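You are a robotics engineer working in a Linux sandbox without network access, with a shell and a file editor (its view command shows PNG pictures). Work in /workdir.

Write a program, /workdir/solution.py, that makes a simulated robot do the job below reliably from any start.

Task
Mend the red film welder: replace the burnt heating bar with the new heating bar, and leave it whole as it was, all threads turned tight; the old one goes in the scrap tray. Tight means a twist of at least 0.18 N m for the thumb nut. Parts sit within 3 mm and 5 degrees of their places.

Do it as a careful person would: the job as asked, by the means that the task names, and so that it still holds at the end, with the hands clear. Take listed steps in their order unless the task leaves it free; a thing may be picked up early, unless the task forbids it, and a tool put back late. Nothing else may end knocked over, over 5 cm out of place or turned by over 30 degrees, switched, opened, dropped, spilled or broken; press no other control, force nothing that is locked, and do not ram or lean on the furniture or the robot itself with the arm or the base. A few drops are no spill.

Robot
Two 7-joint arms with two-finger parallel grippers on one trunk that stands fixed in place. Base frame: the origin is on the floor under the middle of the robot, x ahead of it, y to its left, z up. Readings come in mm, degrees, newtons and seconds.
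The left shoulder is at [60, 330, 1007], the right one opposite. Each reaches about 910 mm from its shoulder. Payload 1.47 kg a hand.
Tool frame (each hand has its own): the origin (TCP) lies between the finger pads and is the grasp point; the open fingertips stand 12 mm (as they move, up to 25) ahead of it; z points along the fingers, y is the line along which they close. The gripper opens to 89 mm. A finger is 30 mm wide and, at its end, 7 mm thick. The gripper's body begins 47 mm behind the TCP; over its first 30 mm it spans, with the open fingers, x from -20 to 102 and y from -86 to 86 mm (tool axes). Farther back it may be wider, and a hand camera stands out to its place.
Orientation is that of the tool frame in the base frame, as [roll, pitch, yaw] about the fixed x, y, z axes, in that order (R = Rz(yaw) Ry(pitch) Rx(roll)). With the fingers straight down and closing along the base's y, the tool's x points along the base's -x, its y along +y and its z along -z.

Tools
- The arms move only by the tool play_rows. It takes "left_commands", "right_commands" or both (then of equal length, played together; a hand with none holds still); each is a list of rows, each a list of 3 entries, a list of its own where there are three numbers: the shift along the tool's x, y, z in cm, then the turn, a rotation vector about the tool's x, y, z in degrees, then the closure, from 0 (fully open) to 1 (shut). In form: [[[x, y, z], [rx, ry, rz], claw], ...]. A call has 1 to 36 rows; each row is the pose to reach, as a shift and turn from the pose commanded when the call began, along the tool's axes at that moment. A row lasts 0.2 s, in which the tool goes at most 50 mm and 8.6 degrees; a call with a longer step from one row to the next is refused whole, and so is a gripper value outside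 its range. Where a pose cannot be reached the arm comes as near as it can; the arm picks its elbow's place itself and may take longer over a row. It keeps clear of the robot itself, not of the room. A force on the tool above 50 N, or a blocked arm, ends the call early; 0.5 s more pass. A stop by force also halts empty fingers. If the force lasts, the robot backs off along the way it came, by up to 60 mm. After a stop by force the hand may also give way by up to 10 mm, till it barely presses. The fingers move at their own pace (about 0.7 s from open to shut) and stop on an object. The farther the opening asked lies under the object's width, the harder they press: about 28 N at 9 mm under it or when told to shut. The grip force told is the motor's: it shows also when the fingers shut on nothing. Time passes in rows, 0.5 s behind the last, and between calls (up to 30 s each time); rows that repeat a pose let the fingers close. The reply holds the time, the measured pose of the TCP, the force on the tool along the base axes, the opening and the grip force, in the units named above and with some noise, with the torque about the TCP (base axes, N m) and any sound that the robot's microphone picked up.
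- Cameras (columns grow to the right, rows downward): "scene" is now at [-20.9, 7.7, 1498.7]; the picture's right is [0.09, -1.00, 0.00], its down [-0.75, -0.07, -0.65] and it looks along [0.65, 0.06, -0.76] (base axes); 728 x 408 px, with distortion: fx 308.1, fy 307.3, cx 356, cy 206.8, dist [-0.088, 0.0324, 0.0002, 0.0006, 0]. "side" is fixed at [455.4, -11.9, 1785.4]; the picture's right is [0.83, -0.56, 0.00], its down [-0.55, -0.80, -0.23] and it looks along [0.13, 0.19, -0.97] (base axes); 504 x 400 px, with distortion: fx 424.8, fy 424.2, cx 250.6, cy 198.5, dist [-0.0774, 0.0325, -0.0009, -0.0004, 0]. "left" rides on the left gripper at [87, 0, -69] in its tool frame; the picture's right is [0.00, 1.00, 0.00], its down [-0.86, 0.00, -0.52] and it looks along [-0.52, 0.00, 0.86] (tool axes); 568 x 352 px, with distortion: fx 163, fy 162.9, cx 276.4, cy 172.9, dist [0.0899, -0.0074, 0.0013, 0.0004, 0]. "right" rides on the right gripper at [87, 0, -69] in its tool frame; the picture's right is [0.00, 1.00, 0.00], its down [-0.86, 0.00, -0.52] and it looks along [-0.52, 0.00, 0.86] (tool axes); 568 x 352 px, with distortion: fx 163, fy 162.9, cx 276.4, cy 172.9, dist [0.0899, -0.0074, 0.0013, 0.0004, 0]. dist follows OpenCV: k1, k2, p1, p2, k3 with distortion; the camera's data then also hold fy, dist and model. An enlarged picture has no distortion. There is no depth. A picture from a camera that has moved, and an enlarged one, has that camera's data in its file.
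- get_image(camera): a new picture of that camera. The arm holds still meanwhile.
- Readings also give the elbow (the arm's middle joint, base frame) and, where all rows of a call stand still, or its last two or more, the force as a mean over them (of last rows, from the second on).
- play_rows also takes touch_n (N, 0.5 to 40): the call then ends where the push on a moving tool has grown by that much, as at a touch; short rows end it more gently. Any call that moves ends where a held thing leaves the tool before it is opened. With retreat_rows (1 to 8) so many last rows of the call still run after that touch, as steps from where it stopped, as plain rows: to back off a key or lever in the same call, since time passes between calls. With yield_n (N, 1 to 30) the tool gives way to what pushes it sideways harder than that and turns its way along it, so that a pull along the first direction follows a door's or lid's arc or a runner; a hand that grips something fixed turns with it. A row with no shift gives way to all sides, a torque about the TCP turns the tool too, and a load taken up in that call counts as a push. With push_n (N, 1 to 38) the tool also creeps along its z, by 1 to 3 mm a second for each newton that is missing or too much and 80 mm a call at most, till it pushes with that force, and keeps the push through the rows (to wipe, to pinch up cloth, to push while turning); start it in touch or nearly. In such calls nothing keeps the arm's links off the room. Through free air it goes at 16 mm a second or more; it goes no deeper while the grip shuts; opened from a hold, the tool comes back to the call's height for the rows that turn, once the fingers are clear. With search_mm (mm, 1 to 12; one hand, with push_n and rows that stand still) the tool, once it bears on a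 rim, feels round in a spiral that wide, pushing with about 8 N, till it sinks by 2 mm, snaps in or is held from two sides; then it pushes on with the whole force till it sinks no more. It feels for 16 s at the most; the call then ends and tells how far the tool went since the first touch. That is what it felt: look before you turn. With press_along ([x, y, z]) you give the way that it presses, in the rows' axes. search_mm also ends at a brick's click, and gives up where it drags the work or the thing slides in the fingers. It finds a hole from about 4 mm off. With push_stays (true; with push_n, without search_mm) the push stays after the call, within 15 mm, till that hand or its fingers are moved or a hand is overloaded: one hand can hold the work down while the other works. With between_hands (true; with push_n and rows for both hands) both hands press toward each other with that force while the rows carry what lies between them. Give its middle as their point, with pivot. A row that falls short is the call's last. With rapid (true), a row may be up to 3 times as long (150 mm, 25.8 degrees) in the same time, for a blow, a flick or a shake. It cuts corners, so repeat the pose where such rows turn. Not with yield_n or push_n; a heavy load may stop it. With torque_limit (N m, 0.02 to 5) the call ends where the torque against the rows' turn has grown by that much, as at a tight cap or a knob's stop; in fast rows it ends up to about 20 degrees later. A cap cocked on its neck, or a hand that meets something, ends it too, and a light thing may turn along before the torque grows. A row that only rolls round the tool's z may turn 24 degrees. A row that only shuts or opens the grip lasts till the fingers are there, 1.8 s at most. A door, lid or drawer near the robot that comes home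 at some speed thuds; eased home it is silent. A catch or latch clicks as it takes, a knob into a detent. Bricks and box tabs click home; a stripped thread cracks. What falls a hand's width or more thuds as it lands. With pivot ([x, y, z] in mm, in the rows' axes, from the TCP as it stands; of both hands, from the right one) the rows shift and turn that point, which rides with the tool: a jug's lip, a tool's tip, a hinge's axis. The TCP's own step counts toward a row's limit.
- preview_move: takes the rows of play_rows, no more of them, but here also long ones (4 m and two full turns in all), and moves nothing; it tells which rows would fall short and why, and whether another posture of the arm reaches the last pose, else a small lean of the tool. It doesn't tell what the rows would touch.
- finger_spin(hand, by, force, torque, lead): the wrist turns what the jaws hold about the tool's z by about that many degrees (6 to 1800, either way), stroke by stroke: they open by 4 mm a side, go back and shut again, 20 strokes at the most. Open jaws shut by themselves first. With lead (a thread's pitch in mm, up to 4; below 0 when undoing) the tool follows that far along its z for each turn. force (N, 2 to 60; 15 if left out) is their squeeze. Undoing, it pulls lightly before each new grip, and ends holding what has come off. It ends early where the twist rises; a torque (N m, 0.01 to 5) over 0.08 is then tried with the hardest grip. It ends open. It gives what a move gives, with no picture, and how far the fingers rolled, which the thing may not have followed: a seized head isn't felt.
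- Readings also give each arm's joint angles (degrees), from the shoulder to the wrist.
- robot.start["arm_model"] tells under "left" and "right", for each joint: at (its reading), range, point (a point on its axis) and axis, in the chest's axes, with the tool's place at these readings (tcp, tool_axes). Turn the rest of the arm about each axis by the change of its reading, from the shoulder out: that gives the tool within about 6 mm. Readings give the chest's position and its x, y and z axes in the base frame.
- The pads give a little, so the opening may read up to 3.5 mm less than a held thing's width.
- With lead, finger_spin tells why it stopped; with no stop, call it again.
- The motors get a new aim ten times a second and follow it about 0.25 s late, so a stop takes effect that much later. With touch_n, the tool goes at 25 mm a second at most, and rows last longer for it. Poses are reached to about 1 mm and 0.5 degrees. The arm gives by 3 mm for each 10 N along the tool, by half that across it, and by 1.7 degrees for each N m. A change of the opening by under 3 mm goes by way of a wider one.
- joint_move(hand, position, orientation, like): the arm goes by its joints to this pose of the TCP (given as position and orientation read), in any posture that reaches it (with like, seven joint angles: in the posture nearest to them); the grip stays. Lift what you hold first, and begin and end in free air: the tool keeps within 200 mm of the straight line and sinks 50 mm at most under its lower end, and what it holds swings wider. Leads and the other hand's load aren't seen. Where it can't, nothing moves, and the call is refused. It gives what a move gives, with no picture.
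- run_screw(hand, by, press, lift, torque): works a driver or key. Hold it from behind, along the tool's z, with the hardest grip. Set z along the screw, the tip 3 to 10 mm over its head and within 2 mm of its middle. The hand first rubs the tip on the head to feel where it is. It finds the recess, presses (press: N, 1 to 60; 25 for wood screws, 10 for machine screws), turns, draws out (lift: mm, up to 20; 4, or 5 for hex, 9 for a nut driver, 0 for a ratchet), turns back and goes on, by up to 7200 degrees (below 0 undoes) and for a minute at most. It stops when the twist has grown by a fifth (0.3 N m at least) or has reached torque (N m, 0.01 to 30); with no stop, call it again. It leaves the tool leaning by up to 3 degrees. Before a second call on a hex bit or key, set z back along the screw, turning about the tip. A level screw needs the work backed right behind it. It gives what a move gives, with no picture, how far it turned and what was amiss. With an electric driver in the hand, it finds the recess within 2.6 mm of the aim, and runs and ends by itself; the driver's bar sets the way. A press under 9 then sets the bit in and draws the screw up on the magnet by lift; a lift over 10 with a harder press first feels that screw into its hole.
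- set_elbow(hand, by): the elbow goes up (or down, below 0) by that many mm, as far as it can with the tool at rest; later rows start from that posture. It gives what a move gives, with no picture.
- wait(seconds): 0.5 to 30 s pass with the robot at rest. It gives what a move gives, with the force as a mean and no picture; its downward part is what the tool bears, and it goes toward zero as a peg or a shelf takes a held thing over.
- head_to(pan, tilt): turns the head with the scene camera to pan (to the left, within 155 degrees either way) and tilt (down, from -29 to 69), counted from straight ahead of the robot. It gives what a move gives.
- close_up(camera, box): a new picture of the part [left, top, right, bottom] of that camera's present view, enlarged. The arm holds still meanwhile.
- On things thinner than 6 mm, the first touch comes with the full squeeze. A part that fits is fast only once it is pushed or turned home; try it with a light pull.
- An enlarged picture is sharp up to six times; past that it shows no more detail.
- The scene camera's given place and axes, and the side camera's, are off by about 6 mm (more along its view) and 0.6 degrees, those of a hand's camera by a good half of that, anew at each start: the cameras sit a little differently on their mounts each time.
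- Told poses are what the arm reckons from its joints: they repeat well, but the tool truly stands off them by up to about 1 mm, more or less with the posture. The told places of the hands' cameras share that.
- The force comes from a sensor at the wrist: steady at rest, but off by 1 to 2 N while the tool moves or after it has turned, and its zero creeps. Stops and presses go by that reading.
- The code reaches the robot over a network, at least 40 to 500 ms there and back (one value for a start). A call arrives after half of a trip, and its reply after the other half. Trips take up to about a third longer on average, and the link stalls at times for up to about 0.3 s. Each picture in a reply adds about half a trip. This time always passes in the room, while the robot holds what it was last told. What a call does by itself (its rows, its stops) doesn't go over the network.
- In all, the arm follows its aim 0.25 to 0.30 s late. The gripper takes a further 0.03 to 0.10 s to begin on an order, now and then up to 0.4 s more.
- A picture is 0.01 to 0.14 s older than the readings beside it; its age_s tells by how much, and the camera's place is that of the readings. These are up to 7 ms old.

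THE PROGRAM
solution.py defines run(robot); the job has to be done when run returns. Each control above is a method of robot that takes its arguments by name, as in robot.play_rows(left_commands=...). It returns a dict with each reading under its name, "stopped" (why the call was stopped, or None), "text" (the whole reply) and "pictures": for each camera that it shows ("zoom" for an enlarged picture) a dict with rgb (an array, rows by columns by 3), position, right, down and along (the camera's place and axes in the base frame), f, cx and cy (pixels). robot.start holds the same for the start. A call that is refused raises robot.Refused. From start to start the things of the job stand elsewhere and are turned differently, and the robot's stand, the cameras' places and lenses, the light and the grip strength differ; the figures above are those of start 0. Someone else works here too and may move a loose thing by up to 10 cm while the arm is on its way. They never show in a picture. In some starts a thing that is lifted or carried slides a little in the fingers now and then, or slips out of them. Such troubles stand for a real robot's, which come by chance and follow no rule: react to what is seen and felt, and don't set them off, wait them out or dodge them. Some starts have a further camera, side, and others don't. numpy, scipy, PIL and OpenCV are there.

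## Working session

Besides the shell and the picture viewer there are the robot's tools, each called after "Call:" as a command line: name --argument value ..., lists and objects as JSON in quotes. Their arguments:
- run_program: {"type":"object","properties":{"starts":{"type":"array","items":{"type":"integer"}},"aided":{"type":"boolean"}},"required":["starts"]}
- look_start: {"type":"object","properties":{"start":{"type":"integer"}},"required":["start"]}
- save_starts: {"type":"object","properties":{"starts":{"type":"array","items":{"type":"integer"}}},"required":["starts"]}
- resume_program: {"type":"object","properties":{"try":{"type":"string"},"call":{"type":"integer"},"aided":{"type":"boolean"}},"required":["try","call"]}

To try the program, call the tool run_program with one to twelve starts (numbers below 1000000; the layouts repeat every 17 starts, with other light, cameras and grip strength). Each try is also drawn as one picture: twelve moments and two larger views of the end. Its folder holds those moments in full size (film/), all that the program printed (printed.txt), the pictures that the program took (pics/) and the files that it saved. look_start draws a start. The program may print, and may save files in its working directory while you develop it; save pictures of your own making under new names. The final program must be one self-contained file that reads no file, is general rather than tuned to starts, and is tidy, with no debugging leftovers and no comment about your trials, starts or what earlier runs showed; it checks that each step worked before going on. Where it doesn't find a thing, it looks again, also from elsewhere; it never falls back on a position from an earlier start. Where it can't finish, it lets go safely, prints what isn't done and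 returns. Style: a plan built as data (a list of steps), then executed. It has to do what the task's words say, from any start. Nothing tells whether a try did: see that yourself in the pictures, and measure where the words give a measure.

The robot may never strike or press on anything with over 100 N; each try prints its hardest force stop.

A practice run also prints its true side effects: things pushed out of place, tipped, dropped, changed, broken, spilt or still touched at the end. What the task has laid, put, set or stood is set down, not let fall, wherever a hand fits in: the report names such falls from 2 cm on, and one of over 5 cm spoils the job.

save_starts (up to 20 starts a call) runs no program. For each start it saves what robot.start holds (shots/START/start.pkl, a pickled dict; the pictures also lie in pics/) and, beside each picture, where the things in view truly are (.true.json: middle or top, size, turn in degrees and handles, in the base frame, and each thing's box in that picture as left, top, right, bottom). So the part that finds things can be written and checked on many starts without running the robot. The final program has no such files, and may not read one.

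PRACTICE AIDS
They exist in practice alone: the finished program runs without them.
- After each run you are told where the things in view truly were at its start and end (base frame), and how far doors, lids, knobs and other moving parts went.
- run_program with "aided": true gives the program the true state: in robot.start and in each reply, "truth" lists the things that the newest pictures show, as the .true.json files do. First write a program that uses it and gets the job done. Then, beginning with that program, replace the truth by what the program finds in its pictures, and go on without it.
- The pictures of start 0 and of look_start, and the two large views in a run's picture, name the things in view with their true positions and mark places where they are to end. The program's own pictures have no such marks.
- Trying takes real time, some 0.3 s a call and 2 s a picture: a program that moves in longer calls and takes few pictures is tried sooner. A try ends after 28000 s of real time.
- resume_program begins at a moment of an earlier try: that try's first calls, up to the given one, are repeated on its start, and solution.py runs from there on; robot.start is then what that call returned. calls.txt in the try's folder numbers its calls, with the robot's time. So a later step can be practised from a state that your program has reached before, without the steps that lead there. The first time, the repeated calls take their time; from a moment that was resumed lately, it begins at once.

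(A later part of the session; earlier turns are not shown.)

Call:
run_program --starts '[0]' --aided true

```text
start 0: the program ran to its end; ended at 24 s after 18 calls; force stops 0; side effects: none; picture: runs/004_start0/film.png
truly, at the start (base frame, mm): red film welder middle [615.0, 63.0, 785.0], turned -90.0 degrees; new heating bar middle [691.0, -177.0, 754.0], turned -90.0 degrees; bar cover middle [615.0, 33.0, 796.0], turned -90.0 degrees; thumb nut middle [615.0, 128.0, 807.0], turned -90.0 degrees; thumb nut middle [616.0, -62.0, 807.0], turned -90.0 degrees; burnt heating bar middle [615.0, 33.0, 788.0], turned -90.0 degrees; scrap tray top [556.0, 368.0, 744.0], turned -90.0 degrees; film welder arm middle [615.0, 250.0, 962.0], turned to 112.0 degrees (shut 0.0, open 112.0); scrap tray middle [556.0, 368.0, 752.0], turned -90.0 degrees; welder repair board middle [661.0, 108.0, 740.0], turned -90.0 degrees
truly, at the end (base frame, mm): red film welder middle [615.0, 63.0, 785.0], turned -90.0 degrees; new heating bar middle [691.0, -177.0, 754.0], turned -90.0 degrees; bar cover middle [615.0, 33.0, 796.0], turned -90.0 degrees; thumb nut middle [615.0, 128.0, 807.0], turned -90.0 degrees; thumb nut middle [616.0, -62.0, 807.0], turned -90.0 degrees; burnt heating bar middle [615.0, 33.0, 788.0], turned -90.0 degrees; scrap tray top [556.0, 368.0, 744.0], turned -90.0 degrees; film welder arm middle [615.0, 250.0, 962.0], turned to 112.0 degrees (shut 0.0, open 112.0); scrap tray middle [556.0, 368.0, 752.0], turned -90.0 degrees; welder repair board middle [661.0, 108.0, 740.0], turned -90.0 degrees
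truly, parts that move: film welder arm turns from 0 (shut) to 112 (open) degrees: 112 at the start, 112 to 112 on the way, 112 at the end
07.0], -90.0, 0), ([616.0, -62.0, 807.0], -90.0, 0)] -90.0
turn right t 16.2 p [ 488.5 -161.   990.2] err [-127.   -99.   163.2] rerr [ -0.2    0.39 -64.  ] F [2.2 0.6 0.7] T [-0.12  0.31  0.03] gap 17.5 gf 0.1 q [ 152.4 -102.4  -43.2  107.7  -88.5  138.2 -175.6] stop None
[([615.0, 128.0, 807.0], -90.0, 0), ([616.0, -62.0, 807.0], -90.0, 0)] -90.0
turn right t 17.2 p [ 488.5 -161.   990.2] err [-127.   -99.   163.2] rerr [ -0.25   0.37 -79.  ] F [2.2 0.6 0.8] T [-0.13  0.32  0.03] gap 17.5 gf 0.1 q [ 152.4 -102.4  -43.2  107.7  -88.5  138.2 -175.6] stop None
[([615.0, 128.0, 807.0], -90.0, 0), ([616.0, -62.0, 807.0], -90.0, 0)] -90.0
spin right t 19.9 p [ 488.5 -161.   990.2] err [0. 0. 0.] rerr [0. 0. 0.] F [2.1 0.5 0.6] T [-0.12  0.3   0.03] gap 0.0 gf 22.6 q [ 152.4 -102.4  -43.2  107.7  -88.5  138.2 -175.6] stop the jaws are shut, and hold nothing
 ['stopped', 'text', 't', 'chest position', 'chest axes', 'head pan, tilt', 'fingers rolled', 'strokes', 'truth', 'pictures'] [([615.0, 128.0, 807.0], -90.0, 0), ([616.0, -62.0, 807.0], -90.0, 0)]
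orientation: [179.6, -0.1, -109.0]
right_contact_force: [2.1, 0.5, 0.6]
right_mean force: [2.28, 0.6, 0.74]
right_ft_torque: [-0.12, 0.3, 0.03]
right_finger_gap: 0.0
right_grip_force: 22.6
right_joint angles: [152.4, -102.4, -43.2, 107.7, -88.5, 138.2, -175.6]
right_elbow: [338.2, -435.0, 981.0]
chest position: [0.2, -0.1, 1007.0]
chest axes: [[1.0, 0.0, 0.0], [0.0, 1.0, 0.0], [0.0, 0.0, 1.0]]
head pan, tilt: [5.4, 49.2]
fingers rolled: 0.0
strokes: 0
stopped: the jaws are shut, and hold nothing
[([615.0, 128.0, 807.0], -90.0, 0), ([616.0, -62.0, 807.0], -90.0, 0)]
spin right t 22.9 p [ 488.5 -161.   990.2] err [0. 0. 0.] rerr [0. 0. 0.] F [2.4 0.6 0.7] T [-0.13  0.34  0.03] gap 0.0 gf 22.9 q [ 152.4 -102.4  -43.2  107.7  -88.5  138.2 -175.6] stop the jaws are shut, and hold nothing
 [([615.0, 128.0, 807.0], -90.0, 0), ([616.0, -62.0, 807.0], -90.0, 0)]
ientation: [179.6, -0.1, -109.0]
right_contact_force: [2.4, 0.6, 0.7]
right_mean force: [2.24, 0.53, 0.79]
right_ft_torque: [-0.13, 0.34, 0.03]
right_finger_gap: 0.0
right_grip_force: 22.9
right_joint angles: [152.4, -102.4, -43.2, 107.7, -88.5, 138.2, -175.6]
right_elbow: [338.2, -435.0, 981.0]
chest position: [0.2, -0.1, 1007.0]
chest axes: [[1.0, 0.0, 0.0], [0.0, 1.0, 0.0], [0.0, 0.0, 1.0]]
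head pan, tilt: [5.4, 49.2]
fingers rolled: 0.0
strokes: 0
stopped: the jaws are shut, and hold nothing
[([615.0, 128.0, 807.0], -90.0, 0), ([616.0, -62.0, 807.0], -90.0, 0)]
```

```bash
cd /workdir; d=$(ls -d runs/* | tail -1); head -22 $d/printed.txt; ls $d/pics | grep png
```

```text
 right t 5.5 p [ 488.6 -161.1  990.3] err [-126.9  -99.1  163.3] rerr [ -0.15   0.33 -19.  ] F [2.3 0.3 0.8] T [-0.08  0.34  0.03] gap 39.6 gf 0.1 q [ 152.4 -102.3  -43.2  107.7  -88.5  138.2 -175.5] stop None
grip right t 8.1 p [ 488.5 -161.   990.2] err [-127.   -99.   163.2] rerr [ -0.03   0.41 -19.  ] F [2.  0.4 0.6] T [-0.1   0.29  0.03] gap 17.5 gf 0.0 q [ 152.4 -102.4  -43.2  107.7  -88.5  138.2 -175.6] stop None
turn right t 9.7 p [ 488.5 -161.   990.2] err [-127.   -99.   163.2] rerr [ -0.04   0.41 -22.  ] F [2.2 0.6 0.8] T [-0.13  0.31  0.03] gap 17.5 gf 0.1 q [ 152.4 -102.4  -43.2  107.7  -88.5  138.2 -175.6] stop None
[([615.0, 128.0, 807.0], -90.0, 0), ([616.0, -62.0, 807.0], -90.0, 0)] -90.0
turn right t 10.8 p [ 488.5 -161.   990.2] err [-127.   -99.   163.2] rerr [ -0.05   0.41 -25.  ] F [2.3 0.7 0.5] T [-0.15  0.33  0.04] gap 17.5 gf 0.0 q [ 152.4 -102.4  -43.2  107.7  -88.5  138.2 -175.6] stop None
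[([615.0, 128.0, 807.0], -90.0, 0), ([616.0, -62.0, 807.0], -90.0, 0)] -90.0
turn right t 11.9 p [ 488.5 -161.   990.2] err [-127.   -99.   163.2] rerr [ -0.07   0.41 -28.  ] F [2.1 0.6 0.7] T [-0.13  0.3   0.03] gap 17.5 gf 0.0 q [ 152.4 -102.4  -43.2  107.7  -88.5  138.2 -175.6] stop None
[([615.0, 128.0, 807.0], -90.0, 0), ([616.0, -62.0, 807.0], -90.0, 0)] -90.0
turn right t 13.0 p [ 488.5 -161.   990.2] err [-127.   -99.   163.2] rerr [ -0.08   0.41 -31.  ] F [2.4 0.5 0.7] T [-0.11  0.35  0.04] gap 17.5 gf 0.0 q [ 152.4 -102.4  -43.2  107.7  -88.5  138.2 -175.6] stop None
[([615.0, 128.0, 807.0], -90.0, 0), ([616.0, -62.0, 807.0], -90.0, 0)] -90.0
turn right t 14.1 p [ 488.5 -161.   990.2] err [-127.   -99.   163.2] rerr [ -0.09   0.41 -34.  ] F [2.3 0.4 0.7] T [-0.11  0.33  0.03] gap 17.5 gf 0.0 q [ 152.4 -102.4  -43.2  107.7  -88.5  138.2 -175.6] stop None
[([615.0, 128.0, 807.0], -90.0, 0), ([616.0, -62.0, 807.0], -90.0, 0)] -90.0
turn right t 15.1 p [ 488.5 -161.   990.2] err [-127.   -99.   163.2] rerr [ -0.14   0.4  -49.  ] F [2.2 0.8 0.6] T [-0.16  0.31  0.03] gap 17.5 gf 0.1 q [ 152.4 -102.4  -43.2  107.7  -88.5  138.2 -175.6] stop None
[([615.0, 128.0, 807.0], -90.0, 0), ([616.0, -62.0, 807.0], -90.0, 0)] -90.0
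turn right t 16.2 p [ 488.5 -161.   990.2] err [-127.   -99.   163.2] rerr [ -0.2    0.39 -64.  ] F [2.2 0.6 0.7] T [-0.12  0.31  0.03] gap 17.5 gf 0.1 q [ 152.4 -102.4  -43.2  107.7  -88.5  138.2 -175.6] stop None
[([615.0, 128.0, 807.0], -90.0, 0), ([616.0, -62.0, 807.0], -90.0, 0)] -90.0
turn right t 17.2 p [ 488.5 -161.   990.2] err [-127.   -99.   163.2] rerr [ -0.25   0.37 -79.  ] F [2.2 0.6 0.8] T [-0.13  0.32  0.03] gap 17.5 gf 0.1 q [ 152.4 -102.4  -43.2  107.7  -88.5  138.2 -175.6] stop None
[([615.0, 128.0, 807.0], -90.0, 0), ([616.0, -62.0, 807.0], -90.0, 0)] -90.0
spin right t 19.9 p [ 488.5 -161.   990.2] err [0. 0. 0.] rerr [0. 0. 0.] F [2.1 0.5 0.6] T [-0.12  0.3   0.03] gap 0.0 gf 22.6 q [ 152.4 -102.4  -43.2  107.7  -88.5  138.2 -175.6] stop the jaws are shut, and hold nothing
 ['stopped', 'text', 't', 'chest position', 'chest axes', 'head pan, tilt', 'fingers rolled', 'strokes', 'truth', 'pictures'] [([615.0, 128.0, 807.0], -90.0, 0), ([616.0, -62.0, 807.0], -90.0, 0)]
orientation: [179.6, -0.1, -109.0]
right_contact_force: [2.1, 0.5, 0.6]
000_left.png
000_right.png
000_scene.png
000_side.png
005_zoom.png
007_zoom.png
019_right.png
022_right.png
```

```bash
cd /workdir; cat > dev/base.py <<'E'
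import numpy as np, cv2, math, pickle
from scipy.spatial.transform import Rotation as Rot
np.set_printoptions(precision=2,suppress=True,linewidth=200)
UP=np.array([0,0,1.])
def rz(a): return Rot.from_euler('z',a,degrees=True).as_matrix()
def ry(a): return Rot.from_euler('y',a,degrees=True).as_matrix()
def down(heading,lean=0):
    return rz(heading)@np.diag([1.,-1,-1])@ry(lean)
def vec(a): return np.array([math.cos(math.radians(a)),math.sin(math.radians(a)),0])
class Arm:
    def __init__(s,robot,name):
        s.robot=robot;s.name=name;s.read(robot.start);s.claw=max(0,1-s.gap/89) if s.r[name+'_grip_force']<3 else 1
        s.sync()
        s.h=(s.q[6]-15) if name=='left' else (25-s.q[6]); s.hl()
    def hl(s):
        y=s.R[:,1];h=math.degrees(math.atan2(y[1],y[0]))+90
        s.h+=(h-s.h+180)%360-180; s.l=math.degrees(math.asin(s.R[2,0]))
    def read(s,r):
        s.r=r;n=s.name
        s.p=np.array(r[n+'_position']);s.R=Rot.from_euler('xyz',r[n+'_orientation'],degrees=True).as_matrix()
        s.F=np.array(r[n+'_contact_force']);s.T=np.array(r[n+'_ft_torque']);s.gap=r[n+'_finger_gap'];s.q=np.array(r[n+'_joint angles'])
    def sync(s): s.cp,s.cR=s.p.copy(),s.R.copy()
    def rows(s,poses):
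        return [[list(map(float,s.cR.T@(p-s.cp)/10)),list(map(float,Rot.from_matrix(s.cR.T@R).as_rotvec(degrees=True))),float(c)] for p,R,c in poses]
    def play(s,poses,**kw):
        r=s.robot.play_rows(**{s.name+'_commands':s.rows(poses)},**kw);s.read(r);s.claw=poses[-1][2]
        if r['stopped'] or 'push_n' in kw: s.sync()
        else: s.cp,s.cR=poses[-1][0].copy(),poses[-1][1].copy()
        return r
    def go(s,p=None,h=None,l=None,claw=None,step=40,hold=0,dstep=8,**kw):
        p=s.cp if p is None else np.array(p,float);c=s.claw if claw is None else claw
        h=s.h if h is None else h;l=s.l if l is None else l
        n=max(1,int(np.ceil(max(np.linalg.norm(p-s.cp)/step,math.hypot(h-s.h,l-s.l)/dstep))))
        poses=[(s.cp+(p-s.cp)*k/n,down(s.h+(h-s.h)*k/n,s.l+(l-s.l)*k/n),c) for k in range(1,n+1)]+[(p,down(h,l),c)]*hold
        m=21 if abs(h-s.h)>170 else 36
        s.h,s.l=h,l
        for i in range(0,len(poses),m):
            r=s.play(poses[i:i+m],**kw)
            if r['stopped']: s.hl();break
        return r
    def show(s,tag=''):
        print(tag,s.name[0],s.r['t'],'p',s.p,'e',s.p-s.cp,Rot.from_matrix(s.R@s.cR.T).as_rotvec(degrees=True).round(1),'F',s.F,'T',s.T,'g',s.gap,s.r[s.name+'_grip_force'],'q',s.q.round(),(s.r['stopped'] or '')[:90])
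def thing(r,name): return [t for t in r['truth'] if t['name']==name and 'centre' in t]
def nuts(r): return [(t['centre'],t['yaw'],t['tilt']) for t in thing(r,'thumb nut')]
E
cat > dev/e1.py <<'E'
def run(robot):
    L=Arm(robot,'left');R=Arm(robot,'right')
    R.go([480,-161,1000],0);R.show()
    R.go([615.5,-62,900],claw=0.55)
    R.go([615.5,-62,827],step=20,hold=2);R.show()
    if np.linalg.norm(R.p-R.cp)>3: return
    robot.close_up(camera='right',box=[226,175,326,237])
    R.go(claw=0.8,hold=4);R.show('grip')
    robot.close_up(camera='right',box=[226,175,326,237])
    h=0
    for k in range(7):
        h+=3 if k<5 else 15
        r=R.go(h=h,hold=2);R.show('turn');print(nuts(r),thing(r,'red film welder')[0]['yaw'])
    r=robot.finger_spin(hand='right',by=-360,force=15,lead=-1.0);R.read(r);R.sync();R.show('spin');print(r['text'].split('head pan')[1],nuts(r))
    r=robot.finger_spin(hand='right',by=-1800,force=15,lead=-1.0);R.read(r);R.sync();R.show('spin');print(r['text'].split('head pan')[1],nuts(r))
    r=robot.get_image(camera='right');print(nuts(r))
E
cat dev/base.py dev/e1.py > solution.py
```

```text
(no output)
```

Call:
run_program --starts '[0]' --aided true

```text
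start 0: the program ran to its end; ended at 125 s after 17 calls; force stops 0; side effects: none; picture: runs/005_start0/film.png
truly, at the start (base frame, mm): red film welder middle [615.0, 63.0, 785.0], turned -90.0 degrees; new heating bar middle [691.0, -177.0, 754.0], turned -90.0 degrees; bar cover middle [615.0, 33.0, 796.0], turned -90.0 degrees; thumb nut middle [615.0, 128.0, 807.0], turned -90.0 degrees; thumb nut middle [616.0, -62.0, 807.0], turned -90.0 degrees; burnt heating bar middle [615.0, 33.0, 788.0], turned -90.0 degrees; scrap tray top [556.0, 368.0, 744.0], turned -90.0 degrees; film welder arm middle [615.0, 250.0, 962.0], turned to 112.0 degrees (shut 0.0, open 112.0); scrap tray middle [556.0, 368.0, 752.0], turned -90.0 degrees; welder repair board middle [661.0, 108.0, 740.0], turned -90.0 degrees
truly, at the end (base frame, mm): red film welder middle [615.0, 63.0, 785.0], turned -90.0 degrees; new heating bar middle [691.0, -177.0, 754.0], turned -90.0 degrees; bar cover middle [615.0, 33.0, 796.0], turned -90.0 degrees; thumb nut middle [615.0, 128.0, 807.0], turned -90.0 degrees; thumb nut middle [616.0, -62.0, 810.0], turned 114.0 degrees; burnt heating bar middle [615.0, 33.0, 788.0], turned -90.0 degrees; scrap tray top [556.0, 368.0, 744.0], turned -90.0 degrees; film welder arm middle [615.0, 250.0, 962.0], turned to 112.0 degrees (shut 0.0, open 112.0); welder repair board middle [661.0, 108.0, 740.0], turned -90.0 degrees; scrap tray middle [556.0, 368.0, 752.0], turned -90.0 degrees; film welder leaflet middle [990.0, 191.0, 863.0], turned -84.0 degrees
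truly, parts that move: film welder arm turns from 0 (shut) to 112 (open) degrees: 112 at the start, 112 to 112 on the way, 112 at the end
 48.  41. -29.  88.  22.  57.  13.] 
grip r 12.9 p [615.3 -62.3 827. ] e [-0.2 -0.3  0. ] [ 0. -0. -0.] F [-3.5 -0.7 -1.4] T [ 0.09 -0.45 -0.06] g 28.1 24.5 q [ 48.  40. -29.  88.  22.  57.  13.] 
turn r 14.9 p [615.3 -62.3 827. ] e [-0.2 -0.3  0. ] [-0. -0.  0.] F [-4.2 -2.4 -1.2] T [ 0.08 -0.54 -0.1 ] g 28.1 25.0 q [ 48.  40. -29.  88.  22.  57.  10.] 
[([615.0, 128.0, 807.0], -90.0, 0), ([616.0, -62.0, 807.0], -87.0, 0)] -90.0
turn r 16.4 p [615.3 -62.3 827. ] e [-0.2 -0.3  0. ] [-0.  -0.  -0.1] F [-3.8 -3.3 -1.3] T [ 0.14 -0.47 -0.09] g 28.1 25.4 q [ 48.  41. -30.  88.  22.  57.   7.] 
[([615.0, 128.0, 807.0], -90.0, 0), ([616.0, -62.0, 807.0], -84.0, 0)] -90.0
turn r 17.8 p [615.3 -62.3 827. ] e [-0.2 -0.3  0. ] [-0.   0.1 -0.2] F [-3.9 -3.1 -1.1] T [ 0.11 -0.51 -0.08] g 28.1 25.1 q [ 48.  40. -29.  88.  22.  57.   4.] 
[([615.0, 128.0, 807.0], -90.0, 0), ([616.0, -62.0, 807.0], -81.0, 0)] -90.0
turn r 19.3 p [615.4 -62.4 827.1] e [-0.1 -0.4  0.1] [-0.   0.1 -0.2] F [-3.7 -3.2 -1.4] T [ 0.17 -0.46 -0.08] g 28.1 24.5 q [ 48.  40. -28.  88.  22.  57.   1.] 
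[([615.0, 128.0, 807.0], -90.0, 0), ([616.0, -62.0, 807.0], -78.0, 0)] -90.0
turn r 20.8 p [615.4 -62.4 827.1] e [-0.1 -0.4  0.1] [-0.   0.1 -0. ] F [-3.4 -3.8 -1.2] T [ 0.16 -0.45 -0.07] g 28.1 24.7 q [ 47.  40. -28.  88.  21.  57.  -2.] 
[([615.0, 128.0, 807.0], -90.0, 0), ([616.0, -62.0, 807.0], -75.0, 0)] -90.0
turn r 22.5 p [615.4 -62.5 827.1] e [-0.1 -0.5  0.1] [-0.2  0.1  0. ] F [-3.4 -3.  -0.5] T [ 0.14 -0.45 -0.06] g 28.1 25.2 q [ 45.  40. -24.  88.  18.  56. -15.] 
[([615.0, 128.0, 807.0], -90.0, 0), ([616.0, -62.0, 807.0], -60.0, 0)] -90.0
turn r 24.2 p [615.5 -62.6 827.1] e [ 0.  -0.6  0.1] [-0.2  0.1  0. ] F [-3.3 -2.7 -1.4] T [ 0.07 -0.43 -0.06] g 28.1 25.3 q [ 42.  39. -21.  88.  16.  56. -29.] 
[([615.0, 128.0, 807.0], -90.0, 0), ([616.0, -62.0, 807.0], -45.0, 0)] -90.0
spin r 59.4 p [615.9 -62.5 828.2] e [0. 0. 0.] [0. 0. 0.] F [-3.4 -0.5 -1.6] T [ 0.14 -0.49 -0.05] g 41.9 0.1 q [ 31.  37.  -7.  88.   5.  55. -22.] 
, tilt: [5.4, 49.2]
fingers rolled: -360.0
strokes: 4 [([615.0, 128.0, 807.0], -90.0, 0), ([616.0, -62.0, 808.0], -45.0, 0)]
spin r 124.1 p [615.8 -62.4 830.2] e [0. 0. 0.] [0. 0. 0.] F [0.7 0.  0. ] T [-0.02  0.1   0.01] g 41.9 0.1 q [  -0.   42.   35.   88.  -28.   59. -163.] 
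, tilt: [5.4, 49.2]
fingers rolled: -880.0
strokes: 6 [([615.0, 128.0, 807.0], -90.0, 0), ([616.0, -62.0, 810.0], 114.0, 0)]
[([615.0, 128.0, 807.0], -90.0, 0), ([616.0, -62.0, 810.0], 114.0, 0)]
```

```bash
cd /workdir; d=$(ls -d runs/* | tail -1); head -8 $d/printed.txt; ls $d/pics | grep png
```

```text
 r 6.3 p [ 480.5 -161.  1000.1] e [0.5 0.  0.1] [ 0.1  0.2 -0.1] F [-3.6 -0.2 -1.6] T [ 0.1  -0.51 -0.05] g 88.8 0.1 q [ 56.  -5. -33. 116.  -3.  68.  24.] 
 r 10.2 p [615.3 -62.2 826.7] e [-0.2 -0.2 -0.3] [ 0. -0. -0.] F [-3.6 -0.3 -1.6] T [ 0.12 -0.51 -0.05] g 39.6 0.1 q [ 48.  41. -29.  88.  22.  57.  13.] 
grip r 12.9 p [615.3 -62.3 827. ] e [-0.2 -0.3  0. ] [ 0. -0. -0.] F [-3.5 -0.7 -1.4] T [ 0.09 -0.45 -0.06] g 28.1 24.5 q [ 48.  40. -29.  88.  22.  57.  13.] 
turn r 14.9 p [615.3 -62.3 827. ] e [-0.2 -0.3  0. ] [-0. -0.  0.] F [-4.2 -2.4 -1.2] T [ 0.08 -0.54 -0.1 ] g 28.1 25.0 q [ 48.  40. -29.  88.  22.  57.  10.] 
[([615.0, 128.0, 807.0], -90.0, 0), ([616.0, -62.0, 807.0], -87.0, 0)] -90.0
turn r 16.4 p [615.3 -62.3 827. ] e [-0.2 -0.3  0. ] [-0.  -0.  -0.1] F [-3.8 -3.3 -1.3] T [ 0.14 -0.47 -0.09] g 28.1 25.4 q [ 48.  41. -30.  88.  22.  57.   7.] 
[([615.0, 128.0, 807.0], -90.0, 0), ([616.0, -62.0, 807.0], -84.0, 0)] -90.0
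turn r 17.8 p [615.3 -62.3 827. ] e [-0.2 -0.3  0. ] [-0.   0.1 -0.2] F [-3.9 -3.1 -1.1] T [ 0.11 -0.51 -0.08] g 28.1 25.1 q [ 48.  40. -29.  88.  22.  57.   4.] 
000_left.png
000_right.png
000_scene.png
000_side.png
007_zoom.png
009_zoom.png
023_right.png
```

```bash
cd /workdir; cat runs/005_start0/calls.txt | tail -5; cat > dev/e1.py <<'E'
def run(robot):
    R=Arm(robot,'right'); R.claw=0.58
    R.show(); print(R.h)
    R.go(h=-100,dstep=23,l=0);R.show()
    z=830.4;tot=1285
    for k in range(14):
        P=lambda z:np.array([615.6,-62.3,z])
        poses=[(P(z),down(-100),0.78)]+[(P(z+0.6*i/10),down(-100+23*i),0.78) for i in range(1,11)]
        z+=0.6;tot+=230
        poses+=[(P(z+1.5),down(130),0.78)]*3
        R.play(poses[:7]);r=R.play(poses[7:]);R.h=130
        R.show('pull');print(tot,nuts(r)[1])
        if r['stopped'] or R.p[2]-z>1.2 and nuts(r)[1][0][2]>z-19.2: break
        poses=[(P(z),down(130),0.78),(P(z),down(130),0.58)]+[(P(z),down(130-23*i),0.58) for i in range(1,11)]
        R.play(poses[:8]);R.play(poses[8:])
    R.go(P(z+30));R.show()
    robot.close_up(camera='right',box=[226,175,326,237])
E
cat dev/base.py dev/e1.py > solution.py
```

```text
13 22.5 s play_rows
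14 24.2 s play_rows
15 59.4 s finger_spin
16 124.1 s finger_spin
17 124.4 s get_image
```

Call:
resume_program --try "005_start0" --call 16 --aided true

```text
start 0: the program ran to its end; ended at 172 s after 21 calls; force stops 0; side effects: cover nut is still touched; picture: runs/006_start0/film.png
truly, at the start (base frame, mm): red film welder middle [615.0, 63.0, 785.0], turned -90.0 degrees; new heating bar middle [691.0, -177.0, 754.0], turned -90.0 degrees; bar cover middle [615.0, 33.0, 796.0], turned -90.0 degrees; thumb nut middle [615.0, 128.0, 807.0], turned -90.0 degrees; thumb nut middle [616.0, -62.0, 807.0], turned -90.0 degrees; burnt heating bar middle [615.0, 33.0, 788.0], turned -90.0 degrees; scrap tray top [556.0, 368.0, 744.0], turned -90.0 degrees; film welder arm middle [615.0, 250.0, 962.0], turned to 112.0 degrees (shut 0.0, open 112.0); scrap tray middle [556.0, 368.0, 752.0], turned -90.0 degrees; welder repair board middle [661.0, 108.0, 740.0], turned -90.0 degrees
truly, at the end (base frame, mm): red film welder middle [615.0, 63.0, 785.0], turned -90.0 degrees; new heating bar middle [691.0, -177.0, 754.0], turned -90.0 degrees; bar cover middle [615.0, 33.0, 796.0], turned -90.0 degrees; thumb nut middle [615.0, 128.0, 807.0], turned -90.0 degrees; thumb nut middle [615.0, -62.0, 844.0], turned -177.0 degrees; burnt heating bar middle [615.0, 33.0, 788.0], turned -90.0 degrees; scrap tray top [556.0, 368.0, 744.0], turned -90.0 degrees; film welder arm middle [615.0, 250.0, 962.0], turned to 112.0 degrees (shut 0.0, open 112.0); welder repair board middle [661.0, 108.0, 740.0], turned -90.0 degrees; scrap tray middle [556.0, 368.0, 752.0], turned -90.0 degrees; film welder leaflet middle [990.0, 191.0, 863.0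], turned -84.0 degrees
truly, parts that move: film welder arm turns from 0 (shut) to 112 (open) degrees: 112 at the start, 112 to 112 on the way, 112 at the end
 r 124.1 p [615.6 -62.5 830.3] e [0. 0. 0.] [0. 0. 0.] F [0.7 0.  0. ] T [-0.02  0.1   0.01] g 41.9 0.1 q [  -0.   42.   35.   88.  -28.   59. -163.] 
205.00139635343572
 r 127.9 p [615.6 -62.6 830.5] e [ 0.  -0.1  0.2] [0.1 0.2 0.3] F [-2.6 -0.1 -0.6] T [ 0.07 -0.37 -0.04] g 37.0 0.1 q [ 41.  38. -20.  88.  15.  56. 116.] 
pull r 132.7 p [615.6 -62.4 831.1] e [ 0.  -0.1 -1.4] [-0.1 -0.1  0.3] F [-1.   0.7 -2.6] T [ 0.04 -0.21 -0.01] g 28.1 21.4 q [  9.  38.  22.  88. -16.  56. -95.] 
1515 ([616.0, -62.0, 811.0], -15.0, 0)
pull r 141.9 p [616.3 -62.8 832. ] e [ 0.7 -0.5 -1.1] [-0.1 -0.1  0.2] F [-0.9 -2.6 -2.7] T [ 0.01 -0.23 -0.02] g 27.7 22.2 q [  9.  38.  22.  88. -16.  56. -95.] 
1745 ([616.0, -62.0, 812.0], -146.0, 0)
pull r 151.5 p [616.1 -62.6 832.1] e [ 0.5 -0.3 -1.6] [-0.1 -0.2  0. ] F [-0.2 -0.1 -4.8] T [ 0.11 -0.28  0.01] g 27.1 19.2 q [  9.  38.  21.  88. -16.  56. -95.] 
1975 ([616.0, -62.0, 812.0], 84.0, 0)
pull r 160.6 p [615.7 -62.4 833.9] e [ 0.1 -0.1 -0.4] [-0.2 -0.1 -0. ] F [-1.  -0.4 -0.6] T [ 0.05 -0.17 -0.03] g 28.1 20.6 q [  8.  39.  23.  88. -17.  57. -94.] 
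2205 ([615.0, -62.0, 814.0], -46.0, 0)
pull r 170.0 p [615.2 -62.6 834.9] e [-0.4 -0.3 -0. ] [ 0.1 -0.2 -0.1] F [-1.7 -0.2 -1.3] T [ 0.06 -0.24 -0.02] g 27.7 21.7 q [  9.  38.  22.  89. -16.  56. -95.] 
2435 ([616.0, -63.0, 815.0], -177.0, 0)
 r 171.2 p [615.4 -62.2 864.2] e [-0.2  0.1  0.8] [-0.  -0.3 -0.1] F [-1.3 -0.2 -0.6] T [ 0.07 -0.18 -0.02] g 27.7 22.2 q [  9.  36.  22.  87. -15.  60. -95.]
```

```bash
cd /workdir; d=$(ls -d runs/* | tail -1); head -8 $d/printed.txt; ls $d/pics | grep png; head -12 $d/calls.txt
```

```text
 r 124.1 p [615.6 -62.5 830.3] e [0. 0. 0.] [0. 0. 0.] F [0.7 0.  0. ] T [-0.02  0.1   0.01] g 41.9 0.1 q [  -0.   42.   35.   88.  -28.   59. -163.] 
205.00139635343572
 r 127.9 p [615.6 -62.6 830.5] e [ 0.  -0.1  0.2] [0.1 0.2 0.3] F [-2.6 -0.1 -0.6] T [ 0.07 -0.37 -0.04] g 37.0 0.1 q [ 41.  38. -20.  88.  15.  56. 116.] 
pull r 132.7 p [615.6 -62.4 831.1] e [ 0.  -0.1 -1.4] [-0.1 -0.1  0.3] F [-1.   0.7 -2.6] T [ 0.04 -0.21 -0.01] g 28.1 21.4 q [  9.  38.  22.  88. -16.  56. -95.] 
1515 ([616.0, -62.0, 811.0], -15.0, 0)
pull r 141.9 p [616.3 -62.8 832. ] e [ 0.7 -0.5 -1.1] [-0.1 -0.1  0.2] F [-0.9 -2.6 -2.7] T [ 0.01 -0.23 -0.02] g 27.7 22.2 q [  9.  38.  22.  88. -16.  56. -95.] 
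1745 ([616.0, -62.0, 812.0], -146.0, 0)
pull r 151.5 p [616.1 -62.6 832.1] e [ 0.5 -0.3 -1.6] [-0.1 -0.2  0. ] F [-0.2 -0.1 -4.8] T [ 0.11 -0.28  0.01] g 27.1 19.2 q [  9.  38.  21.  88. -16.  56. -95.] 
049_zoom.png
1 5.0 s play_rows
2 6.3 s play_rows
3 8.2 s play_rows
4 10.2 s play_rows
5 10.6 s close_up
6 12.9 s play_rows
7 13.2 s close_up
8 14.9 s play_rows
9 16.4 s play_rows
10 17.8 s play_rows
11 19.3 s play_rows
12 20.8 s play_rows
```

```bash
cd /workdir; tail -3 runs/006_start0/calls.txt; cat > dev/e1.py <<'E'
def run(robot):
    R=Arm(robot,'right'); R.claw=0.78
    R.show(); print(R.h)
    C=np.array([615.6,-62.3,0])
    R.go(h=120,l=0)
    for dx in [0,1,2,3.5]:
        R.go(C+[dx,0,840],hold=2);R.show('above')
        r=R.go(C+[dx,0,830],step=1,touch_n=3);R.show('touch %g'%dx);print(nuts(r)[1])
        R.go(R.cp+[0,0,5])
    R.go(C+[0,0,840],h=120,l=0)
    r=R.go(C+[0,0,830],step=1,touch_n=3);R.show('touch');z=R.p[2]-1
    P=lambda z:C+[0,0,z]
    tot=0
    for k in range(12):
        poses=[(P(z),down(120),0.78)]+[(P(z-0.66*i/5),down(120-48*i),0.78) for i in range(1,6)]
        z-=0.66;tot+=240
        try: r=R.play(poses,rapid=True,torque_limit=0.12)
        except robot.Refused as e:
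            print(e);poses=[(P(z+.66),down(120),0.78)]+[(P(z+.66-0.66*i/10),down(120-24*i),0.78) for i in range(1,11)];r=R.play(poses,torque_limit=0.12)
        R.h=-120;R.show('turn');print(tot,nuts(r)[1])
        if r['stopped']: break
        poses=[(P(z),down(-120),0.58)]+[(P(z),down(-120+48*i),0.58) for i in range(1,6)]
        try: R.play(poses,rapid=True)
        except robot.Refused as e:
            print(e);R.play([(P(z),down(-120),0.58)]+[(P(z),down(-120+24*i),0.58) for i in range(1,11)])
    R.h=0;R.hl()
    for k in range(8):
        r=R.go(h=R.h-3,hold=2);R.show('tight');print(nuts(r)[1],r['text'].split('head pan')[1][20:])
E
cat dev/base.py dev/e1.py > solution.py
```

```text
35 170.0 s play_rows
36 171.2 s play_rows
37 171.5 s close_up
```

Call:
resume_program --try "006_start0" --call 36 --aided true

```text
start 0: the program ran to its end; ended at 210 s after 25 calls; force stops 0; side effects: cover nut is still touched; picture: runs/007_start0/film.png
truly, at the start (base frame, mm): red film welder middle [615.0, 63.0, 785.0], turned -90.0 degrees; new heating bar middle [691.0, -177.0, 754.0], turned -90.0 degrees; bar cover middle [615.0, 33.0, 796.0], turned -90.0 degrees; thumb nut middle [615.0, 128.0, 807.0], turned -90.0 degrees; thumb nut middle [616.0, -62.0, 807.0], turned -90.0 degrees; burnt heating bar middle [615.0, 33.0, 788.0], turned -90.0 degrees; scrap tray top [556.0, 368.0, 744.0], turned -90.0 degrees; film welder arm middle [615.0, 250.0, 962.0], turned to 112.0 degrees (shut 0.0, open 112.0); scrap tray middle [556.0, 368.0, 752.0], turned -90.0 degrees; welder repair board middle [661.0, 108.0, 740.0], turned -90.0 degrees
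truly, at the end (base frame, mm): red film welder middle [615.0, 63.0, 785.0], turned -90.0 degrees; new heating bar middle [691.0, -177.0, 754.0], turned -90.0 degrees; bar cover middle [615.0, 32.0, 796.0], turned -90.0 degrees; thumb nut middle [615.0, 128.0, 807.0], turned -90.0 degrees; thumb nut middle [615.0, -62.0, 813.0], turned 147.0 degrees; burnt heating bar middle [615.0, 32.0, 788.0], turned -90.0 degrees; scrap tray top [556.0, 368.0, 744.0], turned -90.0 degrees; film welder arm middle [615.0, 250.0, 962.0], turned to 112.0 degrees (shut 0.0, open 112.0); welder repair board middle [661.0, 108.0, 740.0], turned -90.0 degrees; scrap tray middle [556.0, 368.0, 752.0], turned -90.0 degrees; film welder leaflet middle [990.0, 191.0, 863.0], turned -84.0 degrees
truly, parts that move: film welder arm turns from 0 (shut) to 112 (open) degrees: 112 at the start, 112 to 112 on the way, 112 at the end
0.01 -0.02  0.  ] g 27.7 21.7 q [ 10.  38.  20.  87. -15.  57. -86.] 
touch 3.5 r 191.0 p [619.4 -62.2 837.4] e [0. 0. 0.] [0. 0. 0.] F [0.1 0.2 0.3] T [-0.01  0.    0.  ] g 27.7 21.6 q [ 10.  38.  20.  87. -15.  57. -86.] stopped in row 6 (right hand): the force on the tool changed by as much as was asked; the 
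([619.0, -63.0, 818.0], 173.0, 0)
touch r 195.8 p [615.5 -62.2 832.1] e [0. 0. 0.] [0. 0. 0.] F [-0.4  1.1 -0.3] T [-0.01 -0.04 -0.01] g 27.7 21.8 q [ 10.  38.  20.  88. -15.  57. -86.] stopped in row 9 (right hand): the force on the tool changed by as much as was asked; the 
row 2 steps farther than a row can; nothing moved
turn r 197.5 p [615.4 -62.3 832.1] e [0. 0. 0.] [0. 0. 0.] F [0.1 1.5 0.4] T [0.02 0.11 0.02] g 27.7 22.0 q [ 10.  38.  20.  88. -15.  56. -85.] stopped in row 3 (right hand): the torque grew by the amount asked; the commanded pose is 
240 ([615.0, -62.0, 813.0], 172.0, 0)
tight r 199.1 p [615.5 -62.3 832.1] e [0.1 0.  0. ] [ 0.  -0.  -0.2] F [ 0.3  0.5 -0.1] T [-0.01  0.04  0.  ] g 27.7 21.9 q [ 10.  38.  20.  89. -14.  56. -82.] 
([615.0, -62.0, 813.0], 169.0, 0) 
tight r 200.5 p [615.5 -62.3 832.1] e [0.1 0.  0. ] [-0.   0.  -0.3] F [ 0.5 -0.2 -0.4] T [0.05 0.06 0.  ] g 27.7 21.6 q [ 11.  38.  19.  89. -14.  56. -79.] 
([615.0, -62.0, 813.0], 165.0, 0) 
tight r 202.0 p [615.5 -62.3 832. ] e [ 0.1  0.  -0.1] [ 0.  -0.  -0.2] F [ 0.   0.  -0.2] T [ 0.02 -0.01  0.02] g 27.7 21.6 q [ 11.  38.  18.  89. -13.  56. -76.] 
([615.0, -62.0, 813.0], 162.0, 0) 
tight r 203.5 p [615.5 -62.3 832. ] e [ 0.1  0.  -0.1] [-0.   0.  -0.5] F [-0.4 -0.2 -0.3] T [ 0.05 -0.05 -0.03] g 27.7 22.0 q [ 12.  38.  18.  89. -13.  56. -73.] 
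([615.0, -62.0, 813.0], 159.0, 0) 
tight r 204.9 p [615.5 -62.3 832. ] e [ 0.1  0.  -0.1] [-0.   0.  -0.2] F [ 0.1  0.1 -0.4] T [0.01 0.01 0.01] g 27.7 22.0 q [ 12.  38.  17.  89. -12.  56. -71.] 
([615.0, -62.0, 813.0], 156.0, 0) 
tight r 206.4 p [615.6 -62.3 832. ] e [ 0.2  0.  -0.1] [ 0.  -0.  -0.3] F [ 0.2  0.2 -0.3] T [0.01 0.02 0.  ] g 27.7 21.6 q [ 12.  37.  17.  89. -12.  56. -68.] 
([615.0, -62.0, 813.0], 153.0, 0) 
tight r 207.9 p [615.6 -62.3 832. ] e [ 0.2  0.  -0.1] [ 0.  -0.  -0.3] F [-0.1  0.1 -0.7] T [-0.03 -0.04  0.  ] g 27.7 22.3 q [ 13.  37.  16.  89. -12.  56. -65.] 
([615.0, -62.0, 813.0], 150.0, 0) 
tight r 209.4 p [615.6 -62.3 832. ] e [ 0.2  0.  -0.1] [-0.   0.  -0.4] F [-0.2  0.  -0.6] T [ 0.01 -0.03  0.  ] g 27.7 21.7 q [ 13.  37.  16.  89. -11.  55. -62.] 
([615.0, -62.0, 813.0], 147.0, 0)
```

```bash
cd /workdir; d=$(ls -d runs/* | tail -1); head -32 $d/printed.txt
```

```text
 r 171.2 p [615.4 -62.1 864.2] e [0. 0. 0.] [0. 0. 0.] F [-1.3 -0.2 -0.6] T [ 0.07 -0.18 -0.02] g 27.7 21.8 q [  9.  36.  22.  87. -15.  60. -95.] 
129.9006981331185
above r 174.1 p [615.1 -63.  838.9] e [-0.5 -0.7 -1.1] [-0.   0.2  0.4] F [-1.6 -0.2 -1.1] T [ 0.06 -0.21 -0.03] g 27.7 22.4 q [ 10.  38.  20.  88. -14.  57. -86.] 
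touch 0 r 176.7 p [615.5 -62.1 832.2] e [0. 0. 0.] [0. 0. 0.] F [-0.4  0.   0.2] T [ 0.05 -0.02  0.  ] g 27.7 21.9 q [ 10.  38.  20.  88. -15.  56. -86.] stopped in row 9 (right hand): the force on the tool changed by as much as was asked; the 
([616.0, -62.0, 813.0], 173.0, 0)
above r 179.4 p [616.9 -62.2 840.3] e [0.3 0.1 0.3] [-0.1  0.2 -0. ] F [-0.1  0.  -0.3] T [ 0.   -0.01  0.  ] g 27.7 21.9 q [ 10.  38.  20.  87. -14.  58. -86.] 
touch 1 r 181.6 p [616.9 -62.2 837. ] e [0. 0. 0.] [0. 0. 0.] F [-0.6 -0.6  0.5] T [0.05 0.06 0.  ] g 27.7 22.1 q [ 10.  38.  20.  87. -14.  57. -86.] stopped in row 6 (right hand): the force on the tool changed by as much as was asked; the 
([617.0, -62.0, 818.0], 173.0, 0)
above r 184.1 p [617.3 -62.5 840.3] e [-0.3 -0.2  0.3] [-0.1 -0.3 -0. ] F [ 0.  -0.2 -0.5] T [0.03 0.01 0.  ] g 27.7 21.4 q [ 10.  38.  20.  88. -15.  57. -86.] 
touch 2 r 186.3 p [617.5 -62.3 837.1] e [0. 0. 0.] [0. 0. 0.] F [0.3 0.1 0.3] T [0.   0.03 0.  ] g 27.7 21.6 q [ 10.  38.  20.  88. -15.  57. -86.] stopped in row 6 (right hand): the force on the tool changed by as much as was asked; the 
([617.0, -63.0, 818.0], 173.0, 0)
above r 188.8 p [619.4 -62.4 840.3] e [ 0.3 -0.1  0.3] [ 0.1 -0.2 -0. ] F [-0.1 -0.1 -0.5] T [ 0.01 -0.02  0.  ] g 27.7 21.7 q [ 10.  38.  20.  87. -15.  57. -86.] 
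touch 3.5 r 191.0 p [619.4 -62.2 837.4] e [0. 0. 0.] [0. 0. 0.] F [0.1 0.2 0.3] T [-0.01  0.    0.  ] g 27.7 21.6 q [ 10.  38.  20.  87. -15.  57. -86.] stopped in row 6 (right hand): the force on the tool changed by as much as was asked; the 
([619.0, -63.0, 818.0], 173.0, 0)
touch r 195.8 p [615.5 -62.2 832.1] e [0. 0. 0.] [0. 0. 0.] F [-0.4  1.1 -0.3] T [-0.01 -0.04 -0.01] g 27.7 21.8 q [ 10.  38.  20.  88. -15.  57. -86.] stopped in row 9 (right hand): the force on the tool changed by as much as was asked; the 
row 2 steps farther than a row can; nothing moved
turn r 197.5 p [615.4 -62.3 832.1] e [0. 0. 0.] [0. 0. 0.] F [0.1 1.5 0.4] T [0.02 0.11 0.02] g 27.7 22.0 q [ 10.  38.  20.  88. -15.  56. -85.] stopped in row 3 (right hand): the torque grew by the amount asked; the commanded pose is 
240 ([615.0, -62.0, 813.0], 172.0, 0)
tight r 199.1 p [615.5 -62.3 832.1] e [0.1 0.  0. ] [ 0.  -0.  -0.2] F [ 0.3  0.5 -0.1] T [-0.01  0.04  0.  ] g 27.7 21.9 q [ 10.  38.  20.  89. -14.  56. -82.] 
([615.0, -62.0, 813.0], 169.0, 0) 
tight r 200.5 p [615.5 -62.3 832.1] e [0.1 0.  0. ] [-0.   0.  -0.3] F [ 0.5 -0.2 -0.4] T [0.05 0.06 0.  ] g 27.7 21.6 q [ 11.  38.  19.  89. -14.  56. -79.] 
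([615.0, -62.0, 813.0], 165.0, 0) 
tight r 202.0 p [615.5 -62.3 832. ] e [ 0.1  0.  -0.1] [ 0.  -0.  -0.2] F [ 0.   0.  -0.2] T [ 0.02 -0.01  0.02] g 27.7 21.6 q [ 11.  38.  18.  89. -13.  56. -76.] 
([615.0, -62.0, 813.0], 162.0, 0) 
tight r 203.5 p [615.5 -62.3 832. ] e [ 0.1  0.  -0.1] [-0.   0.  -0.5] F [-0.4 -0.2 -0.3] T [ 0.05 -0.05 -0.03] g 27.7 22.0 q [ 12.  38.  18.  89. -13.  56. -73.] 
([615.0, -62.0, 813.0], 159.0, 0) 
tight r 204.9 p [615.5 -62.3 832. ] e [ 0.1  0.  -0.1] [-0.   0.  -0.2] F [ 0.1  0.1 -0.4] T [0.01 0.01 0.01] g 27.7 22.0 q [ 12.  38.  17.  89. -12.  56. -71.] 
([615.0, -62.0, 813.0], 156.0, 0) 
tight r 206.4 p [615.6 -62.3 832. ] e [ 0.2  0.  -0.1] [ 0.  -0.  -0.3] F [ 0.2  0.2 -0.3] T [0.01 0.02 0.  ] g 27.7 21.6 q [ 12.  37.  17.  89. -12.  56. -68.] 
([615.0, -62.0, 813.0], 153.0, 0) 
tight r 207.9 p [615.6 -62.3 832. ] e [ 0.2  0.  -0.1] [ 0.  -0.  -0.3] F [-0.1  0.1 -0.7] T [-0.03 -0.04  0.  ] g 27.7 22.3 q [ 13.  37.  16.  89. -12.  56. -65.] 
([615.0, -62.0, 813.0], 150.0, 0) 
```

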